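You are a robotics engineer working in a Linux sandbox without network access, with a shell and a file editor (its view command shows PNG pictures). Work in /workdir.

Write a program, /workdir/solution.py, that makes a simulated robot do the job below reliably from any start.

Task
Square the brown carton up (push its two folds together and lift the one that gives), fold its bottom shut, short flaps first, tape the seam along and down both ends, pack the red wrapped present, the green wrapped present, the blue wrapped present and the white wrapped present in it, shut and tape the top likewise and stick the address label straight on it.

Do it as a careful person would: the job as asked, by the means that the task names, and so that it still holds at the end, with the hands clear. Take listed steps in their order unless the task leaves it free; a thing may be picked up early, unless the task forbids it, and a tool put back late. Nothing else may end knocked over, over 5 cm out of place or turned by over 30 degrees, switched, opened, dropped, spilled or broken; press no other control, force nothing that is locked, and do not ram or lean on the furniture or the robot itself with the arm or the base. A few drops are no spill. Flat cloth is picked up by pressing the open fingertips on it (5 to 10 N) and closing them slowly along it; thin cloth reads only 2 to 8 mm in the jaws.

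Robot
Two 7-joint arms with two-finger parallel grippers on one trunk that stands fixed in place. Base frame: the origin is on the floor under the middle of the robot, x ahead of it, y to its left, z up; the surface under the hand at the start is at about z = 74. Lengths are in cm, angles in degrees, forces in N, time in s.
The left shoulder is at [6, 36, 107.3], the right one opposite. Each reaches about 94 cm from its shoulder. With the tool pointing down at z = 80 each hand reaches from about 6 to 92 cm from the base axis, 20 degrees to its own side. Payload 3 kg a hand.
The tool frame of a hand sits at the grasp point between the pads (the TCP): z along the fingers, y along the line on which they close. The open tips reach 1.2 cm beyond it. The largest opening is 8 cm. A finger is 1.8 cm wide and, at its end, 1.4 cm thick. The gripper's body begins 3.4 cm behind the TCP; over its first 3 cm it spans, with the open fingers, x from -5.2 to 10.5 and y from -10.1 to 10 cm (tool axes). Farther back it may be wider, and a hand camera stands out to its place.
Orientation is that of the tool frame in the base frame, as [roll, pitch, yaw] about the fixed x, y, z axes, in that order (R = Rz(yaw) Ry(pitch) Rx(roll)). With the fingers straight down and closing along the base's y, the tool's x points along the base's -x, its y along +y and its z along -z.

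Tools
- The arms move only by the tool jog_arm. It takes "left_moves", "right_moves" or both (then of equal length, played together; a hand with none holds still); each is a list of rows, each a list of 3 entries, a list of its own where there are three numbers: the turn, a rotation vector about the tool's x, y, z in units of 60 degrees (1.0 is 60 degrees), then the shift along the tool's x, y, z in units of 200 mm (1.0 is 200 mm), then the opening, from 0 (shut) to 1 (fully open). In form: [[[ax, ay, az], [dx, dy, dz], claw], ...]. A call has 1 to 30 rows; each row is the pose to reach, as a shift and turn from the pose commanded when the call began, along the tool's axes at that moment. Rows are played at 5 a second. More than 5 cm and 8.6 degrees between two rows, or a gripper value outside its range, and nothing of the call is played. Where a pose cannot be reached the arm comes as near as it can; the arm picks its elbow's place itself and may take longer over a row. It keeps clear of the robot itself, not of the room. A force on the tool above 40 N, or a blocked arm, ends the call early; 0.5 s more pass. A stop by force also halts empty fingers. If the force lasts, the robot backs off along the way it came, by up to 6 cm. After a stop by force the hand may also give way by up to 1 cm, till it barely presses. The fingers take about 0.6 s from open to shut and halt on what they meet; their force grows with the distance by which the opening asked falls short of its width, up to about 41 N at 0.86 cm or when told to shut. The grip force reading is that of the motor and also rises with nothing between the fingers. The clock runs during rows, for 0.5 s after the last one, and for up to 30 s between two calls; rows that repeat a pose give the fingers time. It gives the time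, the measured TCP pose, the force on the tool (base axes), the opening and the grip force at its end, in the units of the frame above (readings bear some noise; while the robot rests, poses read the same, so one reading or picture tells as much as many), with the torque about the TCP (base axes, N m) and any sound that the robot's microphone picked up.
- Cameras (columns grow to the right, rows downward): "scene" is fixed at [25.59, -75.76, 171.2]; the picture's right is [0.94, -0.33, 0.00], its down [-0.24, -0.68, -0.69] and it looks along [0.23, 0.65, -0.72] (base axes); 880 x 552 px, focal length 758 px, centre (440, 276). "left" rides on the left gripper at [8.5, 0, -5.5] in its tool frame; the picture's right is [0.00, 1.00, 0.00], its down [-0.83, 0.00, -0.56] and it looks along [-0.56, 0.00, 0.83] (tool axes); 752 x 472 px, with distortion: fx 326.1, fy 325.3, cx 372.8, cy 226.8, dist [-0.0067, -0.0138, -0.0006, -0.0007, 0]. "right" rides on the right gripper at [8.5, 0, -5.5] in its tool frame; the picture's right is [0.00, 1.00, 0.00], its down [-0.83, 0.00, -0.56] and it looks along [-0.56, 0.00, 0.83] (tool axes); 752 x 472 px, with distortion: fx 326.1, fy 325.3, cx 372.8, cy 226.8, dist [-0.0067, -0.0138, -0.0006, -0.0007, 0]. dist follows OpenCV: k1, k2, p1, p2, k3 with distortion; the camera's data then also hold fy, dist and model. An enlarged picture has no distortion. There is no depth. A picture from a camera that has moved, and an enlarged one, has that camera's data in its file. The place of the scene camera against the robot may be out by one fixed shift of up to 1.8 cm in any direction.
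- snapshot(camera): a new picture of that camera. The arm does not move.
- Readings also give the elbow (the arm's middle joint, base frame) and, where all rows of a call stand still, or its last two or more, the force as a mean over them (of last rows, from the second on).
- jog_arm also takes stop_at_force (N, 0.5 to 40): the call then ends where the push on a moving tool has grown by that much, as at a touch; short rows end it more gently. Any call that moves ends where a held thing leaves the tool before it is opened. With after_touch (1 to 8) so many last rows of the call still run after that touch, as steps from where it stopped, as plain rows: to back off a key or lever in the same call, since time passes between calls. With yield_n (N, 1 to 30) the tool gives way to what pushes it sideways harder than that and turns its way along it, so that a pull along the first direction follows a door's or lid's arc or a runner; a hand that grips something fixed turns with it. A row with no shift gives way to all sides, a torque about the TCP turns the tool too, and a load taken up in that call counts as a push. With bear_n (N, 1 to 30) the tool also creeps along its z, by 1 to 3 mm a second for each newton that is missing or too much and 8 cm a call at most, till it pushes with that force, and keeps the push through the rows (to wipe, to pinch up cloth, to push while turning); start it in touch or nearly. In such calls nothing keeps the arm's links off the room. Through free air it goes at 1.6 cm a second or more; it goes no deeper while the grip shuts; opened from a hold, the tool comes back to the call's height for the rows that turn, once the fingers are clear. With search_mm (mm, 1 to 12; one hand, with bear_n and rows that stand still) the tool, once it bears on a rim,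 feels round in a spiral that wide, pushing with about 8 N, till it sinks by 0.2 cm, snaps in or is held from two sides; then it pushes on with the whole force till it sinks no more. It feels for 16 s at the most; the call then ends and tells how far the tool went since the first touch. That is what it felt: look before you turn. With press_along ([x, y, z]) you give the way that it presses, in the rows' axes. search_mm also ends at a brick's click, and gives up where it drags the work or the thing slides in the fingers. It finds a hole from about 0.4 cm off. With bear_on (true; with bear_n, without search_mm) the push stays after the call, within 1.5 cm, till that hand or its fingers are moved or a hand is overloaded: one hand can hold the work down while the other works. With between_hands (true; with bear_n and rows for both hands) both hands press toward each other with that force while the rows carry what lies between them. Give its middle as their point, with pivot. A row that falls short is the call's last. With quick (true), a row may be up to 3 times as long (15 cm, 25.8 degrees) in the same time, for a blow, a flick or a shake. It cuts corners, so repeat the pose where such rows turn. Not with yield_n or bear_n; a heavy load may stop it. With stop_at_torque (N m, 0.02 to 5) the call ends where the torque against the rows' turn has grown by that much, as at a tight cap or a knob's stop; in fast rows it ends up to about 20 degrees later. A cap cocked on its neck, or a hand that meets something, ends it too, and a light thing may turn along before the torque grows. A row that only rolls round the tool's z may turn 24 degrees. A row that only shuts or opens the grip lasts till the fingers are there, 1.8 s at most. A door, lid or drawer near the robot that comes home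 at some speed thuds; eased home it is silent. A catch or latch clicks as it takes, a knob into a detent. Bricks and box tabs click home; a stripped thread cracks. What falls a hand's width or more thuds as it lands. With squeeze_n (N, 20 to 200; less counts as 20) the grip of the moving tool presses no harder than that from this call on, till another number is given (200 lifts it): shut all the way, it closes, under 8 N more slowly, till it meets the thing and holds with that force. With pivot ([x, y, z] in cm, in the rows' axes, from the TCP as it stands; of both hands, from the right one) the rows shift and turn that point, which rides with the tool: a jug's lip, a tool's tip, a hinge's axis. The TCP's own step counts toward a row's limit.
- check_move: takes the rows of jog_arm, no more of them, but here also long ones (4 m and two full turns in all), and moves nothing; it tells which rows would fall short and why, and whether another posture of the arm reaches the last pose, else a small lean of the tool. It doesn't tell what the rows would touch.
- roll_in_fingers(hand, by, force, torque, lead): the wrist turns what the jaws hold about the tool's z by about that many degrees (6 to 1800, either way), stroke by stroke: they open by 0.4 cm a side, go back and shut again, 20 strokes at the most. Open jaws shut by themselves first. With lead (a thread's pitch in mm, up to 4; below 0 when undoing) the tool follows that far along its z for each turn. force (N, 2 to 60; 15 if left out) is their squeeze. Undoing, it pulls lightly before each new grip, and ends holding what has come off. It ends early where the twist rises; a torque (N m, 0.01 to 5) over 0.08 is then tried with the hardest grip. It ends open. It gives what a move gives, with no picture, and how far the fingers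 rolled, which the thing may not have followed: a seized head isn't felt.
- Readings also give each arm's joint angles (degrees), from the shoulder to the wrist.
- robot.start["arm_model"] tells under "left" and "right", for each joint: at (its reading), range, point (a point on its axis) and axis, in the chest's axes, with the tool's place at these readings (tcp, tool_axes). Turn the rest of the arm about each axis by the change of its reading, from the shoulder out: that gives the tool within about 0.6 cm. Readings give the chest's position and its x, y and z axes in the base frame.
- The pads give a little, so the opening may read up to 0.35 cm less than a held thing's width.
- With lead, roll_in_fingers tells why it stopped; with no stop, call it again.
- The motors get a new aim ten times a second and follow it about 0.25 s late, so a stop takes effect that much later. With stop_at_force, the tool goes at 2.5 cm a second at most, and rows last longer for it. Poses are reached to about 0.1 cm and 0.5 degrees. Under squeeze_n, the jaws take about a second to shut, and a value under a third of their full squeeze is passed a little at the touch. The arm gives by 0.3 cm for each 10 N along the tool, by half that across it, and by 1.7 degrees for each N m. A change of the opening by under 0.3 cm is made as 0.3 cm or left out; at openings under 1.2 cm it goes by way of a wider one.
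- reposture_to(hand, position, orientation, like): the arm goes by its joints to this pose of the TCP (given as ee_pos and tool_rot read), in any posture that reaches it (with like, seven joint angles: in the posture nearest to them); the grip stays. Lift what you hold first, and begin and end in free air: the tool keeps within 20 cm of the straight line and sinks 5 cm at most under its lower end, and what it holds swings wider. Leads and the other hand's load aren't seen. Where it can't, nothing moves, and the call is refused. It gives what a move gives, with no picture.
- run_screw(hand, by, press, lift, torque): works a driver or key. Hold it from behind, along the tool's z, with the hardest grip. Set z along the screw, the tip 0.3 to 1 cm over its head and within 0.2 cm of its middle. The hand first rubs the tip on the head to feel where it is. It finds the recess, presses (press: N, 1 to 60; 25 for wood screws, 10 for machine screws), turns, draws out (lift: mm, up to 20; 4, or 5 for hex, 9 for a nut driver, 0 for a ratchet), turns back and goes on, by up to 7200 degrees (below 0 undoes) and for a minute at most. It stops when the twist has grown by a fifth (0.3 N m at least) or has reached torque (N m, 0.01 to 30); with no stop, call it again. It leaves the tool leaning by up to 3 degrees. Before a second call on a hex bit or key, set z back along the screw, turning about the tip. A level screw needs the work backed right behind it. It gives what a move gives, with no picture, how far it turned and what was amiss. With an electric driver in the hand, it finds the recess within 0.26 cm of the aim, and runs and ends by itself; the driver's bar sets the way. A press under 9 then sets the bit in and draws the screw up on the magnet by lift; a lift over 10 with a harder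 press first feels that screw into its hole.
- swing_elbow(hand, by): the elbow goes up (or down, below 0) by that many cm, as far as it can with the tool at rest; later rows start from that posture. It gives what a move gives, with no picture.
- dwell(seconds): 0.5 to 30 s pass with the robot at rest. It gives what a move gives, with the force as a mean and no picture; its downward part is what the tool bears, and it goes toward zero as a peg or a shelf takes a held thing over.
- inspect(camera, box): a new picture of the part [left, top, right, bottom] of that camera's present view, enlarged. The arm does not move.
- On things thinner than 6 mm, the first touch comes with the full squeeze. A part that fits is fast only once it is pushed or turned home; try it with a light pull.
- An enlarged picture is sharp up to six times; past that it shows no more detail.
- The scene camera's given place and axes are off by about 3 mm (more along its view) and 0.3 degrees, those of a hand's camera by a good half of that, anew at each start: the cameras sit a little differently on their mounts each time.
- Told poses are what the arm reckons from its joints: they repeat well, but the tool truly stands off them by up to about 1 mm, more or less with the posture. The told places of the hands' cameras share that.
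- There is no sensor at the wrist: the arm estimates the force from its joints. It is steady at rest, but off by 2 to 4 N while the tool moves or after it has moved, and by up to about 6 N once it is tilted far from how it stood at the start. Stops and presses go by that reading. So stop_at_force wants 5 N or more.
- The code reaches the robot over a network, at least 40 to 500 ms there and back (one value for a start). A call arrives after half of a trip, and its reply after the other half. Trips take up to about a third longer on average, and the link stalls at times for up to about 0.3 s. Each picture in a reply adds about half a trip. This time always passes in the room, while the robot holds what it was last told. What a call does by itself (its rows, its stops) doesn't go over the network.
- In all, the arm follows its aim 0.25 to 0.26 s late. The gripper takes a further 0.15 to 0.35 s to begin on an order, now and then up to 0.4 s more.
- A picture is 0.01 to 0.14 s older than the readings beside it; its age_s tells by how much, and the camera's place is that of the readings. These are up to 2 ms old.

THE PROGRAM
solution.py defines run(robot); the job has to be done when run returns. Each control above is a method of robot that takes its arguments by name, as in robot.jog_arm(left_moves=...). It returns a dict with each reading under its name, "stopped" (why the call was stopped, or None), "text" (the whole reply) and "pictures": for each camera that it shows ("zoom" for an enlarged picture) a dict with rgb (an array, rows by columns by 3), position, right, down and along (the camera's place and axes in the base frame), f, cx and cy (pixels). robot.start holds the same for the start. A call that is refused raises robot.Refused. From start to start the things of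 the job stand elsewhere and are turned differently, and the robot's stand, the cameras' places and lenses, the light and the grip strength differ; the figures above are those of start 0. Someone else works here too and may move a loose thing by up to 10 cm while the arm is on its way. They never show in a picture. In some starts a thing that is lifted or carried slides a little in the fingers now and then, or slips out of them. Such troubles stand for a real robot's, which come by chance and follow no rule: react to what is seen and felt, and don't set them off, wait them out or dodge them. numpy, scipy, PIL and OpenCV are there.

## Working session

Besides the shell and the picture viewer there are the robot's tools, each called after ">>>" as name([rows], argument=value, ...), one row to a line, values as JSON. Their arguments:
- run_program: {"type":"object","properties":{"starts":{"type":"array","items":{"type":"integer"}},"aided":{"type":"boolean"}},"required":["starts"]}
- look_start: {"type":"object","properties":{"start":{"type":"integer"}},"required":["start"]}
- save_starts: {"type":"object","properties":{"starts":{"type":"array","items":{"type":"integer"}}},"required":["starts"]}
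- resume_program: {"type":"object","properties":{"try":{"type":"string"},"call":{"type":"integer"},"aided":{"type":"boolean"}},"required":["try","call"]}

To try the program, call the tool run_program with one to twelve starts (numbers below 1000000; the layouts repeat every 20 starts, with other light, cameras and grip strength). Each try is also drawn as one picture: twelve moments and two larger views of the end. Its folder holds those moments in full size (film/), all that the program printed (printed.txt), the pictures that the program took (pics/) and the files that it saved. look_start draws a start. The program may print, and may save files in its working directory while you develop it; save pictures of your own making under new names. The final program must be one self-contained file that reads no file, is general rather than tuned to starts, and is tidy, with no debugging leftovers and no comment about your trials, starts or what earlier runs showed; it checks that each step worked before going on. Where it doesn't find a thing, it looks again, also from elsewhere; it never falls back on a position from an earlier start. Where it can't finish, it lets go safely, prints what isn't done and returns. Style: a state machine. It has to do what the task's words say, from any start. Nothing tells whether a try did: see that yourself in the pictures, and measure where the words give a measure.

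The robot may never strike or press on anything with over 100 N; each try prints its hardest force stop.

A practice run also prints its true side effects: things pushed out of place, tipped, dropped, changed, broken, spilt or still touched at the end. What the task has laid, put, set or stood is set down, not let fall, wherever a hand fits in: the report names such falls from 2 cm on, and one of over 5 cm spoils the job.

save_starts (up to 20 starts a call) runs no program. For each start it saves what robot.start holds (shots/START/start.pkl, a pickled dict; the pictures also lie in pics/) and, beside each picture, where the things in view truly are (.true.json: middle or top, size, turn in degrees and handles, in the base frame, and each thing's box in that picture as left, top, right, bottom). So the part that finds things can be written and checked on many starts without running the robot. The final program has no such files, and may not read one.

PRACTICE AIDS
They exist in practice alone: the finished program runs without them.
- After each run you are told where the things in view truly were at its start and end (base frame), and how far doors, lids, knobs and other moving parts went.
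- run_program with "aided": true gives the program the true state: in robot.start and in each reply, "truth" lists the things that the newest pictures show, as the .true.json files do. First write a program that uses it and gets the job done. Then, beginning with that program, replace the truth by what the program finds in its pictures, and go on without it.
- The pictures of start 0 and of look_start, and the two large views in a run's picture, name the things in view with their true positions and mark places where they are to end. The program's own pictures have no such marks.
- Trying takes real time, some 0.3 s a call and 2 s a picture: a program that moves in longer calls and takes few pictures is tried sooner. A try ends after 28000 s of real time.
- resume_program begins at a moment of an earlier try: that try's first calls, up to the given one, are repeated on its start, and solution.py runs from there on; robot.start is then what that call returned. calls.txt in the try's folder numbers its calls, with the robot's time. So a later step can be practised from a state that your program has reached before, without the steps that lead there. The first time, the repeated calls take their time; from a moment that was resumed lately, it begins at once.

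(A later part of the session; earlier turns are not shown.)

```bash
cd /workdir; cat src/p3_things.py; cat /tmp/c.py; cat dev/data.py
```

```text
# ---------------------------------------------------------------- the things: shapes, colours, finding them

PRESENTS = {'red': (7.0, 4.4, 3.4), 'green': (5.0, 5.0, 3.8), 'blue': (6.6, 4.0, 2.8), 'white': (5.6, 4.6, 3.2)}
BOARD = box((-9.5, 9.5), (-8.5, 8.5), (0, 0.8))
LABEL_Z = TABLE + 7.5
LABEL = box((-5.7, 5.7), (-3.8, 3.8), (0,))
FEEDER = box((-3.3, 8.5), (-6, 6), (-7.5, 0))
LEAFLET_LEAN = 20
GUN_Z = TABLE + 2.9
GUN_HUB = drum(3.6, 0.87, 3.63, (2.45,))
GUN_HANDLE = box((-15.3, -2.4), (-2.87, -0.69), (-1.55, 1.55))
GUN_ROLL = drum(3.6, 0.87, 5.4, (-2.9, 2.6))
GUN_NOSE = box((7.5, 15.4), (-6.4, -1.5), (-2.9, 2.6))
GUN_ROLLER = vec(14.15, -5.15, 0)
FLAT = box((-18.5, 18.5), (-12.45, 12.45), (0.2, 1.1))


def rectangle(x0, x1, y0, y1):
    return box((x0, x1), (y0, y1), (0,))


def filled(view, mask, point, gap):
    """Evidence from a colour mask with specks removed and gaps (ribbons, print) closed."""
    scale = view.pixels_per_cm(point)
    solid = np.uint8(cv2.GaussianBlur(np.float32(mask), (0, 0), 0.15 * gap * scale) > 0.5)
    size = 2 * int(gap * scale / 2) + 1
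    solid = cv2.morphologyEx(solid, cv2.MORPH_CLOSE, cv2.getStructuringElement(cv2.MORPH_ELLIPSE, (size, size)))
    return 2 * np.float32(solid) - 1


def hull(mask):
    """Evidence that fills the convex hull of a mask."""
    evidence = np.full(mask.shape, -1, np.float32)
    if mask.any():
        cv2.fillConvexPoly(evidence, cv2.convexHull(cv2.findNonZero(np.uint8(mask))), 1)
    return evidence


def shade(view):
    """Log brightness against the table's."""
    table = view.seen & (abs(view.warm) < 0.08) & (view.light > np.percentile(view.light, 25))
    return view.light - np.median(view.light[table if table.sum() > 500 else view.seen])


def cardboard(view):
    return ramp(view.warm, 0.5, 0.2)


def red_plastic(view):
    return ramp(-view.green, 0.2, 0.2)


def off_table(view):
    return np.maximum(ramp(abs(view.warm), 0.15, 0.06), ramp(-shade(view), 1.2, 0.2))


def wrapping(name, point):
    def evidence(view):
        if name == 'red':
            mask = (view.green < -0.2) & (view.warm > 0.6)
        elif name == 'green':
            mask = view.green - 0.35 * np.maximum(view.warm, 0) > 0.3
        elif name == 'blue':
            mask = (view.warm < -0.45) & (shade(view) > -1.3 + 0.8 * (view.warm + 0.6)) & (view.green < 0.5)
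        else:
            mask = (view.warm > 0.1) & (view.warm < 0.5) & (abs(view.green) < 0.15) & (shade(view) > -1.1)
        return filled(view, mask, point, 1.6)
    return evidence


def near(plan, point, radius):
    """The plan view with everything beyond the radius counted as background."""
    inside = np.hypot(MAP_X[:, None] - point[0], MAP_Y[None] - point[1]) < radius
    return np.where(inside, plan, np.float32(-1))


def without(plan, solids):
    """The plan view with these solids' footprints counted as background."""
    plan = plan.copy()
    for solid in solids:
        corners = (solid[:, 1::-1] - (MAP_Y[0], MAP_X[0])) * MAP_RES
        cv2.fillConvexPoly(plan, cv2.convexHull(np.int32(corners)), -1)
    return plan


def find_table(views):
    """x of the table's near edge and y of its right and left ends."""
    plan = cv2.blur(plan_view(views, off_table, TABLE), (9, 3))
    step = np.roll(plan, 2, 0) - np.roll(plan, -2, 0)
    edge = MAP_X[np.argmax(step[:, abs(MAP_Y) < 45].mean(1) * (MAP_X < 55))]
    band = plan[(MAP_X > edge + 3) & (MAP_X < edge + 35)].mean(0)
    ends = MAP_Y[band < -0.6]
    return edge, ends.min(), ends.max()


def find_leaflet(views, edge):
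    """Frame at the middle of the leaflet's foot, x away from the robot."""
    plan = plan_view(views, lambda view: off_table(view) * (view.warm < 0.55) * (shade(view) > -1.2), TABLE)
    plan[(MAP_X < edge + 22) | (MAP_X > edge + 65)] = 0
    pattern = [(-1, rectangle(-3, 3, -25, 25)), (1, rectangle(0, 4, -21, 21))]
    place, score = spot(plan, pattern, range(-40, 41, 2))
    return level(*place) if score > 0.35 else None


def find_flat_carton(views):
    """Frame at the flat carton's middle, x from the fold beside the short panel to the other fold."""
    pattern = [(-1, rectangle(-21, 21, -15, 15)), (1, FLAT)]
    place, score = spot(plan_view(views, cardboard, TABLE + 1), pattern, range(0, 180, 5))
    place, match = fit(views, cardboard, lambda p: [level(*p) @ FLAT], place, (1, 1, 3), rough=False)
    if score < 0.6 or match < 0.5:
        return None

    def slots(frame):
        points = frame @ box(np.arange(-4.2, -2.7, 0.1), np.r_[-11:-6:0.5, 6:11:0.5], (1.2,))
        depths = [np.ptp(sample(view.light, view.project(points)).reshape(15, -1), axis=0) for view in views]
        return np.median(depths, axis=1).sum()
    return max((level(place[0], place[1], place[2] + turn) for turn in (0, 180)), key=slots)


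def gun_solids(frame):
    return [frame @ part for part in (GUN_HANDLE, GUN_ROLL, GUN_NOSE)]


def find_gun(views):
    """Frame of the tape gun on the table, x from its handle to its roller."""
    pattern = [(-0.5, drum(3.6, 0.87, 5.4, (0,))), (1, GUN_HUB), (1, GUN_HANDLE)]
    place, score = spot(plan_view(views, red_plastic, GUN_Z + 2), pattern, range(0, 360, 6))
    place, match = fit(views, red_plastic, lambda p: [level(*p, GUN_Z) @ part for part in (GUN_HUB, GUN_HANDLE)],
                       place, (1, 1, 4))
    return level(*place, GUN_Z) if score > 0.4 and match > 0.6 else None


def find_label(views):
    """Frame of the label on its feeder, x from its free end into the feeder."""
    plan = plan_view(views, lambda view: ramp(shade(view), -1.0, 0.3), LABEL_Z)
    place, score = spot(plan, [(-1, FEEDER), (1, LABEL)], range(0, 360, 6))
    stuck = rectangle(-2, 5.7, -3.8, 3.8)

    def paper(view):
        inside = view.cover([level(*place, LABEL_Z) @ stuck]) & view.seen
        return ramp(view.light, np.percentile(view.light[inside], 70) - 0.6, 0.3) if inside.any() else 0 * view.light
    place, match = fit(views, paper, lambda p: [level(*p, LABEL_Z) @ stuck], place, (0.5, 0.5, 4), rough=False)
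    return level(*place, LABEL_Z) if score > 0.55 and match > 0.4 else None


def find_board(views, taken):
    plan = without(plan_view(views, lambda view: ramp(abs(view.warm), 0.15, 0.06), TABLE + 0.8), taken)
    place, score = spot(plan, [(-1, rectangle(-11.5, 11.5, -10.5, 10.5)), (1, BOARD)], range(0, 180, 4))
    return level(*place) if score > 0.6 else None


def present_solid(size):
    return box((-size[0] / 2, size[0] / 2), (-size[1] / 2, size[1] / 2), (0, size[2]))


def find_present(views, name, board, taken):
    """Frame under the present's middle, x along its length."""
    size = PRESENTS[name]
    evidence = wrapping(name, board.p)
    plan = without(near(plan_view(views, evidence, TABLE + 0.8 * size[2]), board.p, 28), taken)
    body = present_solid(size)
    place, score = spot(plan, [(-0.5, body + np.sign(body)), (1, body)], range(0, 180, 10))
    on_board = (abs(board.inv() @ vec(*place[:2], TABLE)) < BOARD.max(0))[:2].all()
    foot = TABLE + 0.8 * on_board
    around = level(*place, foot) @ (body + 1.2 * np.sign(body - Z))
    place, match = fit(views, lambda view: hull((evidence(view) > 0) & view.cover([around])),
                       lambda p: [level(*p, foot) @ body], place, (1, 1, 10))
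    return level(*place, foot) if score > 0.4 and match > 0.4 else None


def hand_solids(opening):
    """Convex pieces of a gripper in its tool frame: fingers, body, box, camera, wrist."""
    half = opening / 2
    finger = np.vstack([box((-0.9, 0.9), (half, half + 1.4), (1.2,)), box((-1, 1), (half, half + 2.9), (-3.4,))])
    return [finger, finger * (1, -1, 1), box((-1.9, 1.9), (-10.1, 10.1), (-10.5, -3.4)),
            box((-5.4, -1.9), (-3, 3), (-8.3, -4.3)), box((7.5, 10.9), (-1.6, 1.6), (-9, -5)),
            drum(0, 0, 4.4, (-29.5, -11))]
import sys,time,pickle; sys.path.insert(0,'/workdir/dev')
from data import *; from main import *
spy(); S=survey(); ims=[]; W={}
def err(F,c,yaw,per=360):
    if F is None: return 'NONE'+q()
    return '%.1f,%.1f,%.0f'%(F.p[0]-c[0],F.p[1]-c[1],wrap(F.yaw-yaw,per))+q()
for n,ps,T in S:
    t0=time.time()
    V=[view(p) for p in ps]; tc=[V[0].table_colour(),V[1].table_colour()]
    for i,v in enumerate(V): v.balance(tc[i%2])
    A=V[:2]; tab=find_table(A); leaf=find_leaflet(A,tab[0]); flat=find_flat_carton(A); gun=find_gun(A); lab=find_label(A)
    taken=[flat@FLAT,*gun_solids(gun),lab@box((-6.5,9),(-6.5,6.5),(0,)),leaf@rectangle(-.5,30,-25,25),rectangle(0,tab[0],-90,90),rectangle(0,120,tab[2],90)]
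    board=find_board(A,taken)
    P={k:find_present(A[:1],k,board,taken) for k in PRESENTS}
    qq=q(); W[n%20]=dict(tab=tab,leaf=leaf,flat=flat,gun=gun,lab=lab,board=board,P=P)
    t=T.get('brown carton',dict(centre=[62.3,-3.4,0],yaw=-173)); c=level(*t['centre'][:2],t['yaw'])@vec(7.5,0,0)
    o=[n,tab,qq,'\n    ','flat',err(flat,c,t['yaw'])]
    if 'carton leaflet' in T: t=T['carton leaflet']; o+=['leaf',(leaf.inv()@vec(*t['centre']))[:2].round(1),round(leaf.yaw-t['yaw']-90)]
    if n in GUN: o+=['gun',err(gun,GUN[n],GUN[n][2]),err(find_gun([V[3]]),GUN[n],GUN[n][2])]
    t=T['address label']; o+=['lab',err(lab,t['centre'],t['yaw']+90)]
    if len(V)>2: o+=[err(find_label([V[4]]),t['centre'],t['yaw']+90)]
    if 'present board' in T: t=T['present board']; o+=['board',err(board,t['centre'],t['yaw'],180)]
    o+=['\n    ']
    for k,s in PRESENTS.items():
        t=T.get('wrapped present%.1f'%s[0])
        if t:
            o+=[k,err(P[k],t['centre'],t['yaw'],90)]
            if len(V)>2: o+=[err(find_present([V[2]],k,board,taken),t['centre'],t['yaw'],90)]
    print(*o,'%.1fs'%(time.time()-t0))
    ims.append(draw(V[0],taken+[board@BOARD]+[F@present_solid(PRESENTS[k]) for k,F in P.items() if F]))
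sheet(ims,4,470); pickle.dump(W,open('/workdir/dev/worlds.pkl','wb'))
import glob, json, re, numpy as np, cam
def things(path):
    try: T=json.load(open(path.replace('.png','.true.json')))['things']
    except FileNotFoundError: return {}
    return {t['name']+(str(t['size'][0]) if t['name']=='wrapped present' else ''):t for t in T}
def survey():
    out=[]
    for d in sorted(glob.glob('/workdir/runs/04[123]_*')):
        n=int(d.split('start')[1])
        if n==21: continue
        ps=sorted(glob.glob(d+'/pics/*.png')); T={}
        for p in ps+glob.glob(f'/workdir/shots/{n%20}/pics/*.png'): T={**things(p),**T}
        out.append((n,[p for p in ps if not p.split('/')[-1].startswith('000')],T))
    return sorted(out,key=lambda o:o[0]%20)
GUN={20:(58.5,-38.0,10),41:(55.8,-45.9,26),22:(60.8,-35.4,10),23:(69.9,-32.0,-6),25:(60.9,-42.9,13),26:(57.2,-46.2,25),28:(47.6,-45.4,9),30:(63.5,-43.0,10),31:(55.4,-42.8,5),33:(54.6,-33.0,29),34:(59.6,-40.8,-9),35:(50.7,-34.9,6),37:(42.6,-40.3,12),38:(53.5,-38.0,10)}
import main as M, cv2
def grow(s,m): c=s.mean(0); return s+m*np.sign(s-c)
CAMP=M.Pose([8.5,0,-5.5],np.column_stack([[0,1,0],[-0.8268,0,-0.5625],[-0.5625,0,0.8268]]))
def view(path,opening=8):
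    c=cam.load(path); T=M.Pose(c['position'],np.column_stack([c['right'],c['down'],c['along']]))@CAMP.inv()
    v=M.View(c,[T@grow(s,0.25) for s in M.hand_solids(opening)[:3]]); v.tool=T; v.path=path; return v
def draw(v,solids,col=(0,255,0),im=None):
    if im is None:
        c=cam.load(v.path); im=cv2.undistort(c['rgb'],*cam.KD(c))[...,::-1].copy(); im[~v.seen]//=2
    for s in solids: cv2.polylines(im,[cv2.convexHull(np.int32(np.clip(v.project(s),-3000,3000)*8))],True,col,1,cv2.LINE_AA,3)
    return im
def sheet(ims,cols,w,path='/workdir/view/m.png'):
    ims=[cv2.resize(i,(w,w*i.shape[0]//i.shape[1]),interpolation=cv2.INTER_AREA) for i in ims]
    ims+= [ims[0]*0]*(-len(ims)%cols)
    cv2.imwrite(path,np.vstack([np.hstack(ims[i:i+cols]) for i in range(0,len(ims),cols)]))
Q=[]
def spy():
    s0,f0=M.spot,M.fit
    def s(*a,**k): r=s0(*a,**k); Q.append('s%.2f'%r[1]); return r
    def f(*a,**k): r=f0(*a,**k); Q.append('m%.2f'%r[1]); return r
    M.spot,M.fit=s,f
def q(): r='['+' '.join(Q)+']'; Q.clear(); return r
def views(ps):
    V=[view(p) for p in ps]; tc=[V[0].table_colour(),V[1].table_colour()]
    for i,v in enumerate(V): v.balance(tc[i%2])
    return V
def gray(e): return cv2.cvtColor(np.uint8(np.clip(e*127+127,0,255)),cv2.COLOR_GRAY2BGR)
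```

```bash
cd /workdir; cat dev/lib.py; cat dev/gunk.py
```

```text
import numpy as np, json, os, sys, time, pickle
from scipy.spatial.transform import Rotation as Rot
SIDES=('left','right')
X,Y,Z=np.eye(3)
def vec(*a): return np.array(a,float)
def unit(v): v=np.asarray(v,float); return v/np.linalg.norm(v)
def rot(axis,deg): return Rot.from_rotvec(unit(axis)*np.radians(deg)).as_matrix()
def rotvec(R): return np.degrees(Rot.from_matrix(R).as_rotvec())
def heading(deg): return vec(np.cos(np.radians(deg)),np.sin(np.radians(deg)),0)
def wrap(a,p=360): return (a+p/2)%p-p/2
class Pose:
    def __init__(s,p,R=None): s.p=np.array(p,float); s.R=np.eye(3) if R is None else np.array(R,float)
    def __matmul__(s,o):
        if isinstance(o,Pose): return Pose(s.p+s.R@o.p,s.R@o.R)
        return np.asarray(o,float)@s.R.T+s.p
    def inv(s): return Pose(-s.R.T@s.p,s.R.T)
    def moved(s,d): return Pose(s.p+np.asarray(d,float),s.R)
    def turned(s,axis,deg,about=None):
        Q=rot(axis,deg); c=s.p if about is None else np.asarray(about,float)
        return Pose(c+Q@(s.p-c),Q@s.R)
    def toward(s,o,f): return Pose(s.p+f*(o.p-s.p), s.R@Rot.from_rotvec(f*Rot.from_matrix(s.R.T@o.R).as_rotvec()).as_matrix())
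    def gap(s,o): return np.linalg.norm(s.p-o.p), np.linalg.norm(rotvec(s.R.T@o.R))
    def __repr__(s): return f'P({np.round(s.p,2).tolist()} z{np.round(s.R[:,2],2).tolist()} x{np.round(s.R[:,0],2).tolist()})'
def frame(z,x):
    z=unit(z); x=unit(np.asarray(x,float)-z*np.dot(x,z)); return np.column_stack([x,np.cross(z,x),z])
def down(yaw=0): return frame(-Z,-heading(yaw))
LOG=None
def log(*a):
    global LOG
    if LOG is None: LOG=open('log.txt','a')
    print(*a,file=LOG,flush=True)
class Short(Exception): pass
class Bot:
    strict=True
    def __init__(s,robot):
        s.robot=robot; s.n=0; s.truth={}; s.read(robot.start)
        s.aim={h:s.pose[h] for h in SIDES}; s.claw={h:min(8,s.opening[h]) for h in SIDES}
    def read(s,r):
        s.last=r
        for t in r.get('truth') or []:
            k=t['name']+(str(t['size']) if t['name']=='wrapped present' else '')
            s.truth[k]=t
        if 'left_ee_pos' not in r: return
        s.t=r['t']
        s.pose={h:Pose(r[h+'_ee_pos'],Rot.from_euler('xyz',r[h+'_tool_rot'],degrees=True).as_matrix()) for h in SIDES}
        s.force={h:np.array(r[h+'_force']) for h in SIDES}
        s.moment={h:np.array(r[h+'_moment']) for h in SIDES}
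        s.opening={h:r[h+'_opening'] for h in SIDES}
        s.joints={h:np.array(r[h+'_joint angles']) for h in SIDES}
    def call(s,name,**k):
        s.n+=1; r=getattr(s.robot,name)(**k); s.read(r); return r
    def report(s,tag,hands):
        r=s.last
        extra={k:v for k,v in r.items() if not any(k.endswith(e) for e in ('ee_pos','tool_rot','_force','moment','opening','joint angles','elbow','chest position','chest axes','z of','mean force')) and k not in('text','t','pictures','truth') and not k.startswith('stopped in') and v}
        extra={k:str(v)[:110] for k,v in extra.items()}
        log(f'#{s.n} t={s.t} {tag}',extra or '')
        for h in hands:
            d,a=s.aim[h].gap(s.pose[h])
            log(f'    {h[0]} {s.pose[h]} err {np.round(s.pose[h].p-s.aim[h].p,2).tolist()} {a:.1f} F{s.force[h].tolist()} M{s.moment[h].tolist()} o{s.opening[h]} g{r[h+"_grasp_force"]} q{np.round(s.joints[h]).astype(int).tolist()}')
    def go(s,left=None,right=None,step=4.5,turn=8.0,tag='',**opts):
        """left/right: list of Pose or (Pose, claw)."""
        paths={h:(p if isinstance(p,list) else [p]) for h,p in (('left',left),('right',right)) if p is not None}
        n=max(len(p) for p in paths.values())
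        rows={h:[] for h in paths}; cur={h:(s.aim[h],s.claw[h]) for h in paths}
        for i in range(n):
            nxt={}
            for h,p in paths.items():
                w=p[min(i,len(p)-1)]
                nxt[h]=(w if isinstance(w,tuple) else (w,cur[h][1]))
            m=1
            for h in paths:
                d,a=cur[h][0].gap(nxt[h][0]); m=max(m,int(np.ceil(max(d/step,a/turn)-1e-6)))
            for h in paths:
                for k in range(1,m+1): rows[h].append((cur[h][0].toward(nxt[h][0],k/m),cur[h][1]+(nxt[h][1]-cur[h][1])*k/m))
            cur=nxt
        total=len(next(iter(rows.values()))); calls=-(-total//30); size=-(-total//calls)
        for i in range(0,total,size):
            args={}
            for h in rows:
                inv=s.aim[h].inv(); out=[]
                for P,c in rows[h][i:i+size]:
                    D=inv@P; out.append([(rotvec(D.R)/60).tolist(),(D.p/20).tolist(),float(np.clip(c/8,0,1))])
                args[h+'_moves']=out
            c0=dict(s.claw); r=s.call('jog_arm',**args,**opts)
            for h in rows: s.aim[h],s.claw[h]=rows[h][min(i+size,total)-1]
            s.report(tag,list(rows))
            short=any('out of reach' in k for k in r)
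            if r['stopped'] or short or opts.get('bear_n') or opts.get('yield_n'):
                for h in rows: s.aim[h]=s.pose[h]
                if r['stopped'] or short:
                    for h in rows:
                        if abs(s.claw[h]-c0[h])>0.01: s.claw[h]=s.opening[h]
                    if s.strict and (short or 'passed its limit' in str(r['stopped'])): raise Short(tag)
                    return r['stopped'] or 'short'
        return None
    def grip(s,h,claw,**o):
        return s.go(**{h:[(s.aim[h],claw)]},tag='grip',**o)
    def repose(s,h,P,like=None):
        k=dict(hand=h,position=P.p.tolist(),orientation=Rot.from_matrix(P.R).as_euler('xyz',degrees=True).tolist())
        if like is not None: k['like']=[float(v) for v in like]
        s.call('reposture_to',**k); s.aim[h]=P; s.report('repose',[h])
    def wait(s,t):
        s.call('dwell',seconds=t); s.report('dwell',SIDES)
    def snap(s,cam):
        r=s.call('snapshot',camera=cam); return r['pictures'][cam]
    def zoom(s,cam,box):
        r=s.call('inspect',camera=cam,box=[int(round(b)) for b in box]); return r['pictures']['zoom']
    def watch(s,p,radius=22,tag=''):
        """scene zoom on a point"""
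        c=s.scene; d=np.asarray(p,float)-c['position']; z=d@c['along']
        u=c['cx']+c['f']*(d@c['right'])/z; v=c['cy']+c['f']*(d@c['down'])/z; r=c['f']*radius/z
        r=min(r,275); u=np.clip(u,r*1.59,880-r*1.59); v=np.clip(v,r,552-r)
        pic=s.zoom('scene',[max(0,u-r*1.59),v-r,min(880,u+r*1.59),v+r]); s.show(tag); return pic
    def show(s,tag=''):
        T=s.last.get('truth') or []
        log(f'  [{s.n}] truth {tag}:',' | '.join((t['name'].replace('brown carton ','').replace(' flap','').replace('bottom','B').replace('top','T')+(f" {t['now']}" if 'now' in t else f" {t.get('centre',t.get('top'))} y{t.get('yaw')} t{t.get('tilt')}")) for t in sorted(T,key=lambda t:(t['name'][-9:],t['name'])) if ('carton' in t['name'] and 'leaflet' not in t['name'] and 'inside' not in t['name'] and abs(t.get('now',1))>0.5) or 'gun' in t['name']))
    def save(s,name,**extra):
        pickle.dump(dict(aim=s.aim,claw=s.claw,n=s.n,truth=s.truth,scene=s.scene,pose=s.pose,extra=extra),open(f'state_{name}.pkl','wb')); log('SAVED',name,'call',s.n)
    def load(s,path):
        d=pickle.load(open(path,'rb')); s.aim=d['aim']; s.claw=d['claw']; s.n=d['n']; s.truth={**d['truth'],**s.truth}; s.scene=d['scene']; return d['extra']
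def begin(robot):
    b=Bot(robot)
    if 'scene' in robot.start.get('pictures',{}): b.scene={k:v for k,v in robot.start['pictures']['scene'].items() if k!='rgb'}
    return b
CAM=Pose([8.5,0,-5.5],np.column_stack([[0,1,0],[-0.8268,0,-0.5625],[-0.5625,0,0.8268]]))
def look_pose(cam_pos,target,up):
    """tool pose that puts the hand camera at cam_pos looking at target, picture's up along `up`"""
    a=unit(np.asarray(target,float)-cam_pos); d=unit(-np.asarray(up,float)+a*np.dot(up,a)); r=np.cross(d,a)
    return Pose(cam_pos,np.column_stack([r,d,a]))@CAM.inv()
from kin import *
ROLLER=vec(14.15,-5.15,0)
def gun_at(c,t,tilt):
    """gun pose with roller centre c, travel direction t (heading), handle tilted forward by tilt"""
    T=heading(t); R=np.column_stack([-Z,-T,np.cross(-Z,-T)])
    R=rot(np.cross(Z,T),tilt)@R
    return Pose(c-R@ROLLER,R)
def grip(cam_to_handle=True,gx=-5,al=0):
    R=frame(-Z,-X if cam_to_handle else X); R=rot(Y,-al)@R
    return Pose([gx,-1.77,0],R)
def path(c,t,ztop,G):
    T=heading(t); c=vec(c[0],c[1],ztop); L=11.4+1.2
    pts=[(c-T*L-Z*6,0),(c-T*L+Z*1.2,0),(c+Z*1.2,20),(c+T*L+Z*1.2,55),(c+T*L-Z*6,55),(c+T*L-Z*6,75)]
    return [gun_at(p,t,a)@G for p,a in pts]
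if __name__=='__main__':
  for camh in (True,False):
    G=grip(camh)
    for t in (90,120,150,180,210):
      for c in ((42,-5),(52,-5),(62,-5)):
        start=[Pose([50,-42,95],down(0 if camh else 180 ))]
        if not camh: start=[Pose([50,-42,95],down(90))]+start
        P=path(c,t,92,G)
        q,w=follow('right',start+[P[0].moved([0,0,5])],verbose=False)
        q0=q
        q,w=follow('right',P,q,verbose=False)
        print(camh,t,c,np.round(q0).astype(int).tolist(),np.round(q).astype(int).tolist(),'err %.1f %.1f margin %.0f'%w)
```

```bash
cd /workdir; cat dev/job.py
```

```text
from lib import *
TABLE=74.0
TIP=vec(0,0,1.2)
def tool(tip,R,point=TIP): return Pose(np.asarray(tip,float)-R@point,R)
def carton_truth(b,cam='left'):
    b.snap(cam); b.show(); T=b.truth
    f,k=vec(*T['brown carton']['centre']),vec(*T['brown carton back wall']['centre'])
    return (f+k)/2,T['brown carton']['yaw']
def stand_up(b,hinge,yaw,centre,H):
    """hinge: middle of the upper bottom flap's crease; yaw: direction bottom -> top"""
    F=Pose(hinge,rot(Z,yaw))
    R=rot(Y,-62)@down(-90)
    b.go(left=(F@Pose([-12,0,12],rot(Y,-40)@down(-90)),5))
    b.go(left=[F@Pose([-11.5,0,0.5],R),F@Pose([-5.3,0,0],R)],step=2)
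    b.go(left=[(F@Pose([-5.3,0,z],R),c) for z,c in ((0.3,3),(0.8,1.5),(1.5,0),(1.5,0),(1.5,0),(1.5,0))])
    b.snap('left'); b.show('pinched')
    hold=Pose([-5,7.7,0],down(0))
    at=lambda z,a: Pose([centre[0],centre[1],z],rot(Z,a))@Pose([7.7,5.1,0],down(-90))@Pose([-7.6,0,0])
    top=Pose(vec(centre[0],centre[1],105)+rot(Z,yaw)@vec(7.2,-2.6,0),rot(Z,yaw)@down(-90))
    b.go(left=[F@Pose([-5.3,0,9],R),F@Pose([-1,0,16],rot(Y,-40)@down(-90)),top],step=2,turn=5)
    b.snap('left'); b.show('hanging')
    c=vec(centre[0],centre[1],0)
    turn=H+90-yaw
    b.go(left=[top.turned(Z,a,c) for a in np.linspace(0,turn,16)[1:]])
    P=b.aim['left']; P=Pose([P.p[0],P.p[1],97.0],P.R)
    b.go(left=[P.moved([0,0,2])],step=2); b.go(left=P,step=0.5)
    b.snap('left'); b.show('down')
def short_pose(K,end,s,z,T=35,D=3.8):
    """closed fingertips s inward of the short crease at this end, z above it"""
    R=rot(Y,end*T)@down(-90)
    return (K@tool([end*(11.0-s),7.5-D,z],R),0)
def short_arc(K,end,a,r=4.5,T=35):
    t=np.radians(a); m=vec(np.cos(t),-np.sin(t)); e=1.4*vec(np.cos(np.radians(T)),np.sin(np.radians(T)))
    corner=r*vec(np.sin(t),np.cos(t))-0.4*m
    c=corner-e*np.clip(m@e*3,-1,1)
    return short_pose(K,end,*c,T=T)
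def fold_short(b,K):
    """K: carton frame at the height of the short creases"""
    def both(f,*a,**k): return b.go(**{h:[f(K,e,*x) for x in a] for h,e in (('left',1),('right',-1))},**k)
    both(short_pose,(-4,12)); both(short_pose,(-3.5,4),step=2); b.snap('right'); b.show('start')
    both(short_arc,*[(a,) for a in np.linspace(0,45,9)]); b.snap('right'); b.show('45')
    both(short_arc,*[(a,) for a in np.linspace(45,90,9)[1:]],(100,4.3),(110,4.1),(120,4.0),step=0.6); b.snap('right'); b.show('120')
    both(short_arc,(90,),(60,),(40,),step=1.0); both(short_pose,(0,12))
def pinch_turn(b,K,K2,hand='right',side=-1):
    """K, K2: carton frames at the height of the short creases; pinches the long flap at y=side*7.7"""
    G=Pose([0,side*7.7,5.9],down(0) if hand=='right' else down(180))
    b.go(**{hand:[(K@G.moved([0,0,8]),4),(K@G,4)]},step=3); b.grip(hand,0)
    up=vec(0,0,0.6)
    b.go(**{hand:[(K.toward(K2,f)@G).moved(up) for f in np.linspace(0,1,13)]})
    b.go(**{hand:K2@G}); b.grip(hand,4); b.go(**{hand:K2@G.moved([0,0,8])})
def long_pose(K,side,s,z,T=45,u=0):
    R=rot(X,-side*T)@down(-90*side)
    return (K@tool([u,side*(7.5-s),z+0.35],R),0)
def long_arc(K,side,a,r=4.5,T=45):
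    t=np.radians(a); m=vec(np.cos(t),-np.sin(t)); e=0.9*vec(np.cos(np.radians(T)),np.sin(np.radians(T)))
    corner=r*vec(np.sin(t),np.cos(t))-0.4*m
    return long_pose(K,side,*(corner-e*np.clip(m@e*3,-1,1)),T=T)
def edge_pose(K,side,a,r,T=25): return long_pose(K,side,r*np.sin(np.radians(a))-0.5,r*np.cos(np.radians(a))-0.14,T)
def start_long(b,K,h,side):
    b.go(**{h:edge_pose(K,side,0,6.8)},step=0.3,stop_at_force=8)
    r=(K.inv()@b.aim[h]@TIP)[2]-0.21; log('r',r)
    b.go(**{h:[edge_pose(K,side,a,r-0.4) for a in np.linspace(0,30,10)]+[long_arc(K,side,a,r,T) for a,r,T in zip(np.linspace(35,65,8),np.linspace(6.8,6.4,8),np.linspace(27,55,8))]})
def fold_long(b,K):
    press=lambda z: (K@tool([0,4,z],down(-90)),8)
    b.go(left=press(11),right=edge_pose(K,-1,0,11)); b.go(left=press(6),right=edge_pose(K,-1,0,8.5))
    b.go(left=press(0.3),step=0.8)
    start_long(b,K,'right',-1); b.snap('left'); b.show('first')
    b.go(left=[press(11),edge_pose(K,1,0,11),edge_pose(K,1,0,8.5)],right=[long_arc(K,-1,65,6.4,55)]+[long_arc(K,-1,a,6.2,55) for a in (75,85)])
    start_long(b,K,'left',1); b.snap('left'); b.show('second')
    b.go(left=[long_arc(K,1,a,6.2,55) for a in (70,75,80,85,88,90)],right=[long_arc(K,-1,a,6.2,55) for a in (85,85,85,85,88,90)]); b.snap('left'); b.show('both')
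    b.go(left=[long_arc(K,1,a,6.2,55) for a in (75,60,40)]+[long_pose(K,1,0,11)],right=[long_arc(K,-1,a,6.2,55) for a in (75,60,40)]+[long_pose(K,-1,0,11)],step=1.5)
    b.snap('left'); b.show('rest')
from gunk import gun_at, grip as gun_grip
def hold_pose(K,x,z,T=20,c=5): return (K@tool([x,0,z],rot(Y,-T)@down(0),vec(0.9,0,1.2)),c)
def squeeze_pose(C,side,tilt,gap,c=8):
    """C: frame on the turning axis, turning with the carton; fingertips gap outside the long wall"""
    R=rot(X,-side*(90-tilt))@down(-90*side)
    return (C@tool([0,side*(7.9+gap),0.9*(1-np.clip(tilt/5,-1,1))*0-0.0],R,TIP)).moved(C.R@vec(0,side*0.9*abs(np.sin(np.radians(tilt))),0)),c
def flip(b,centre,H,top=91.9,zg=85.2,T=15,g0=-0.8):
    C=lambda z,a: Pose([centre[0],centre[1],z],rot(Z,H)@rot(Y,a))
    def both(*a,**k): return b.go(**{h:[squeeze_pose(C(z,t),s,T*np.cos(np.radians(t)),g) for z,t,g in a] for h,s in (('left',1),('right',-1))},**k)
    both((zg+14,0,4)); both((zg,0,2),step=3); both((zg,0,0.3),(zg,0,g0),step=0.4)
    both((92.5,0,g0),step=1.5)
    both(*[(92.5,a,g0) for a in np.linspace(0,90,16)[1:]]); b.snap('left'); b.show('90')
    both(*[(92.5,a,g0) for a in np.linspace(90,180,16)[1:]]); b.snap('left'); b.show('180')
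    zf=TABLE+top-zg
    both((zf+1.5,180,g0),step=1.2); both((zf-0.1,180,g0),step=0.3); both((zf,180,2),step=0.5); both((zf+4,180,4),(zf+22,180,8))
    both(*[(zf+22,a,8) for a in (150,120,90)])
def splay_pose(K,side,a,r=6,T=10):
    t=np.radians(a); m=vec(np.cos(t),-np.sin(t)); e=0.9*vec(np.cos(np.radians(T)),np.sin(np.radians(T)))
    corner=r*vec(np.sin(t),np.cos(t))
    return long_pose(K,side,*(corner+e*np.clip(m@e*3,-1,1)),T=T)
def splay_long(b,K):
    def both(f,*a,**k): return b.go(**{h:[f(K,e,*x) for x in a] for h,e in (('left',1),('right',-1))},**k)
    both(long_pose,(2,11,15)); both(long_pose,(2,5.5,15),step=2)
    both(splay_pose,*[(a,) for a in np.linspace(0,-60,11)]); b.snap('left'); b.show('60')
    both(splay_pose,*[(a,) for a in np.linspace(-60,-125,11)[1:]]); b.snap('left'); b.show('125')
    both(splay_pose,(-100,),(-75,),(-50,),step=1.5); both(long_pose,(-5,14,10)); b.snap('left'); b.show('rest')
def lean(yaw,phi):
    d=-heading(yaw); t=np.radians(phi)
    return frame(-Z*np.cos(t)+d*np.sin(t),d)
PLAN=[('7.0',-0.0,15,1.6,-1.3,74.4,1.0),('5.0',0,20,-1.0,3.6,74.4,0.7),('6.6',0,0,1.4,-3.6,77.8,0.5),('5.6',0,10,-1.0,3.6,78.2,0.5)]
def pack(b,K):
    K=Pose([K.p[0],K.p[1],0],K.R)
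    for key,_,phi,off,y,floor,drop in PLAN:
        t=[v for k,v in b.truth.items() if k.startswith('wrapped present['+key)][0]
        L,W,Hh=t['size']; c=vec(*t['centre']); yaw=wrap(t['yaw']+90,180)-90
        G=Pose(c-heading(yaw)*off+Z*(Hh/2-0.6),lean(yaw,phi))
        b.go(left=[(G.moved([0,0,22]),W+1.8)]); b.go(left=[G.moved([0,0,3])]); b.go(left=G,step=0.7)
        b.grip('left',0,squeeze_n=20); b.go(left=[G.moved([0,0,3]),G.moved([0,0,22])])
        P=K@Pose([0,y+off,floor+Hh-0.6+drop],lean(-90,phi))
        b.go(left=[Pose([P.p[0],P.p[1],99],P.R)]); b.go(left=Pose([P.p[0],P.p[1],90],P.R),step=2.5); b.go(left=P,step=1.0)
        b.watch(K.p+Z*85,16,'in')
        b.grip('left',W+1.2)
        if key=='7.0':
            at=lambda y,z,f,c: (K@Pose([0,y,z],lean(-90,f)),c)
            b.go(left=[at(0.3,80,15,W+1.2),at(3.8,80,24,2),at(3.8,78.2,24,2),at(0.8,78.2,16,2),at(1.5,79,17,2)],step=0.7)
        b.go(left=Pose([b.aim['left'].p[0],b.aim['left'].p[1],99],b.aim['left'].R),step=2.5)
        b.snap('left'); log([(v['size'][0],np.round(K.inv()@vec(*v['centre']),1).tolist(),v['yaw'],v['tilt']) for k,v in b.truth.items() if 'wrapped' in k]); b.show()
def unsplay(b,K,to=30):
    def both(f,*a,**k): return b.go(**{h:[f(K,e,*x) for x in a] for h,e in (('left',1),('right',-1))},**k)
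    both(long_pose,(-10,14,15)); both(long_pose,(-9,1.5,30),step=2.5)
    both(long_arc,*[(a,7.0,35) for a in np.linspace(-75,0,10)]); b.snap('left'); b.show('0')
    for top in (10,30,50):
        both(long_arc,*[(a,6.5,35) for a in np.linspace(0,top,6)]); b.snap('left'); b.show(f'{top}')
        both(long_pose,(-7,7,35),step=1.5); b.snap('left'); b.show('rest')
def hold_down(b,K,x=-8):
    """K at the short creases"""
    at=lambda a: hold_pose(K,x,0.35+6.2*np.cos(np.radians(a))+0.2,c=2*(7.7-6.2*np.sin(np.radians(a))))
    b.go(left=hold_pose(K,x,10,c=7.2)); b.go(left=at(35),step=1.5)
    b.go(left=[at(a) for a in np.linspace(35,90,12)[1:]]+[hold_pose(K,x,0.35,c=3)]); b.snap('left'); b.show('held')
def tape(b,K,W):
    """K at the top surface"""
    G=gun_grip(True,-5); P=W@G
    b.go(right=[(P.moved([0,0,12]),6)]); b.go(right=(P,6),step=1.5); b.grip('right',0,squeeze_n=200)
    b.go(right=P.moved([0,0,28]),step=3)
    gun=lambda x,z,tilt: K@gun_at(vec(x,0,z),180,tilt)@G
    def where(): log('   roller',np.round(K.inv()@(b.pose['right']@G.inv()@vec(14.15,-5.15,0)),2))
    b.go(right=[gun(14.5,8,0).moved([-3,-16,0]),gun(14.5,8,0)]); b.go(right=gun(14,-5,0),step=2); where()
    b.go(right=gun(11.9,-5,0),step=0.3); where()
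    b.go(right=gun(11.9,-0.3,0),step=0.5); where()
    b.go(right=[gun(11.3+0.65*np.cos(a),0.75*np.sin(a),0) for a in np.radians([15,30,45,60,75,90])]+[gun(2,0.75,0)],step=0.6); where()
    b.go(left=b.aim['left'].moved([0,0,6]),step=1)
    b.go(left=[look_pose(K@vec(5,22,16),K@vec(0,0,0),-Z)])
    b.go(right=[gun(x,0.75,t) for x,t in ((-2,10),(-6,20),(-9,30),(-11.4,40))],step=0.7); where()
    b.snap('left'); b.show()
    hold=lambda z: (K@tool([5,4.5,z],rot(X,-25)@down(-90),vec(0.9,0,1.2)),5)
    b.go(left=[hold(6),hold(1)]); b.go(left=hold(-0.5),step=0.3)
    b.go(right=[gun(-11.4-0.8*np.cos(a),0.8*np.sin(a),t) for a,t in zip(np.radians([75,60,45,30,15,0]),np.linspace(42,52,6))]+[gun(-11.9,-1,52),gun(-11.9,-5,52)],step=0.5); where()
    b.go(right=[gun(-11.9,-5,t) for t in (48,44,40,36)]); where()
    b.go(right=[gun(-12.3,-5,30),gun(-18,-5,30)],step=1); b.go(right=gun(-18,8,30).moved([3,-18,0]),step=2)
    b.go(left=hold(10))
    b.go(right=P.moved([0,0,25])); b.go(right=P.moved([0,0,2]),step=3); b.go(right=P,step=0.5); b.grip('right',6); b.go(right=P.moved([0,0,22]))
def normal(b,l,r):
    b.repose('left',l,[0,10,20,115,0,55,15+np.degrees(np.arctan2(-l.R[1,0],-l.R[0,0]))]); b.repose('right',r,[0,10,0,115,0,55,np.degrees(np.arctan2(r.R[1,0],-r.R[0,0]))])
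def nudge(b,K,angles=(-3,)):
    def both(f,*a,**k): return b.go(**{h:[f(K,e,*x) for x in a] for h,e in (('left',1),('right',-1))},**k)
    both(long_pose,(-5,12,25),(2.8,12,15)); both(long_pose,(2.8,6,12),step=2)
    for a in angles:
        both(splay_pose,(a,),step=0.5); both(long_pose,(2.8,6,12)); b.snap('left'); b.show(f'nudge {a}')
    both(long_pose,(2.8,12,15))
def flap_point(a,r):
    """(inward, up) from the long crease to the outer face of a flap at angle a, r along it"""
    t=np.radians(a); return r*vec(np.sin(t),np.cos(t))+0.2*vec(-np.cos(t),np.sin(t))
def rim_pose(K,a,dz,T=20,u=6.5,r=7.5):
    s,z=flap_point(a,r)
    return (K@tool([u,-7.7+s,0.35+z+dz],rot(X,T)@down(90)),0)
def sweep_pose(K,a,dz=0,out=0,x=-6,r=6.0):
    s,z=flap_point(a,r); c=float(np.interp(a,[0,50,90],[8,7,4.5]))
    return (K@tool([x,7.7-s-c/2+out,0.35+z+dz],rot(Y,-15)@down(0),vec(0.9,0,1.2)),c)
def fold_long2(b,K):
    press=lambda z: (K@tool([0,4.3,z],down(-90)),8)
    b.go(left=press(11),right=rim_pose(K,0,4)); b.go(left=press(6),right=rim_pose(K,0,1))
    b.go(left=press(-0.3),step=0.8)
    b.go(right=rim_pose(K,0,-0.5),step=0.3)
    b.go(right=[rim_pose(K,a,-0.5,20+a/3) for a in np.linspace(0,32,9)[1:]]); b.snap('left'); b.show('first')
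    b.go(left=press(11),step=2.5)
    b.go(left=[sweep_pose(K,0,6,2.5)])
    b.go(right=[rim_pose(K,a,-0.4,30) for a in np.linspace(32,80,11)[1:]]+[rim_pose(K,80,0.2,40),rim_pose(K,85,0.2,40,r=6),rim_pose(K,90,0.3,40,r=5),rim_pose(K,90,-0.1,40,r=5)],step=0.7); b.snap('left'); b.show('anchored')
    b.go(left=sweep_pose(K,0,0,2.5),step=2)
    b.go(left=[sweep_pose(K,a) for a in np.linspace(0,90,19)]+[sweep_pose(K,90,-0.4)],step=0.8); b.snap('left'); b.show('second')
    b.go(right=[rim_pose(K,90,3,40,r=5),rim_pose(K,90,12,20,r=0)],step=2)
```

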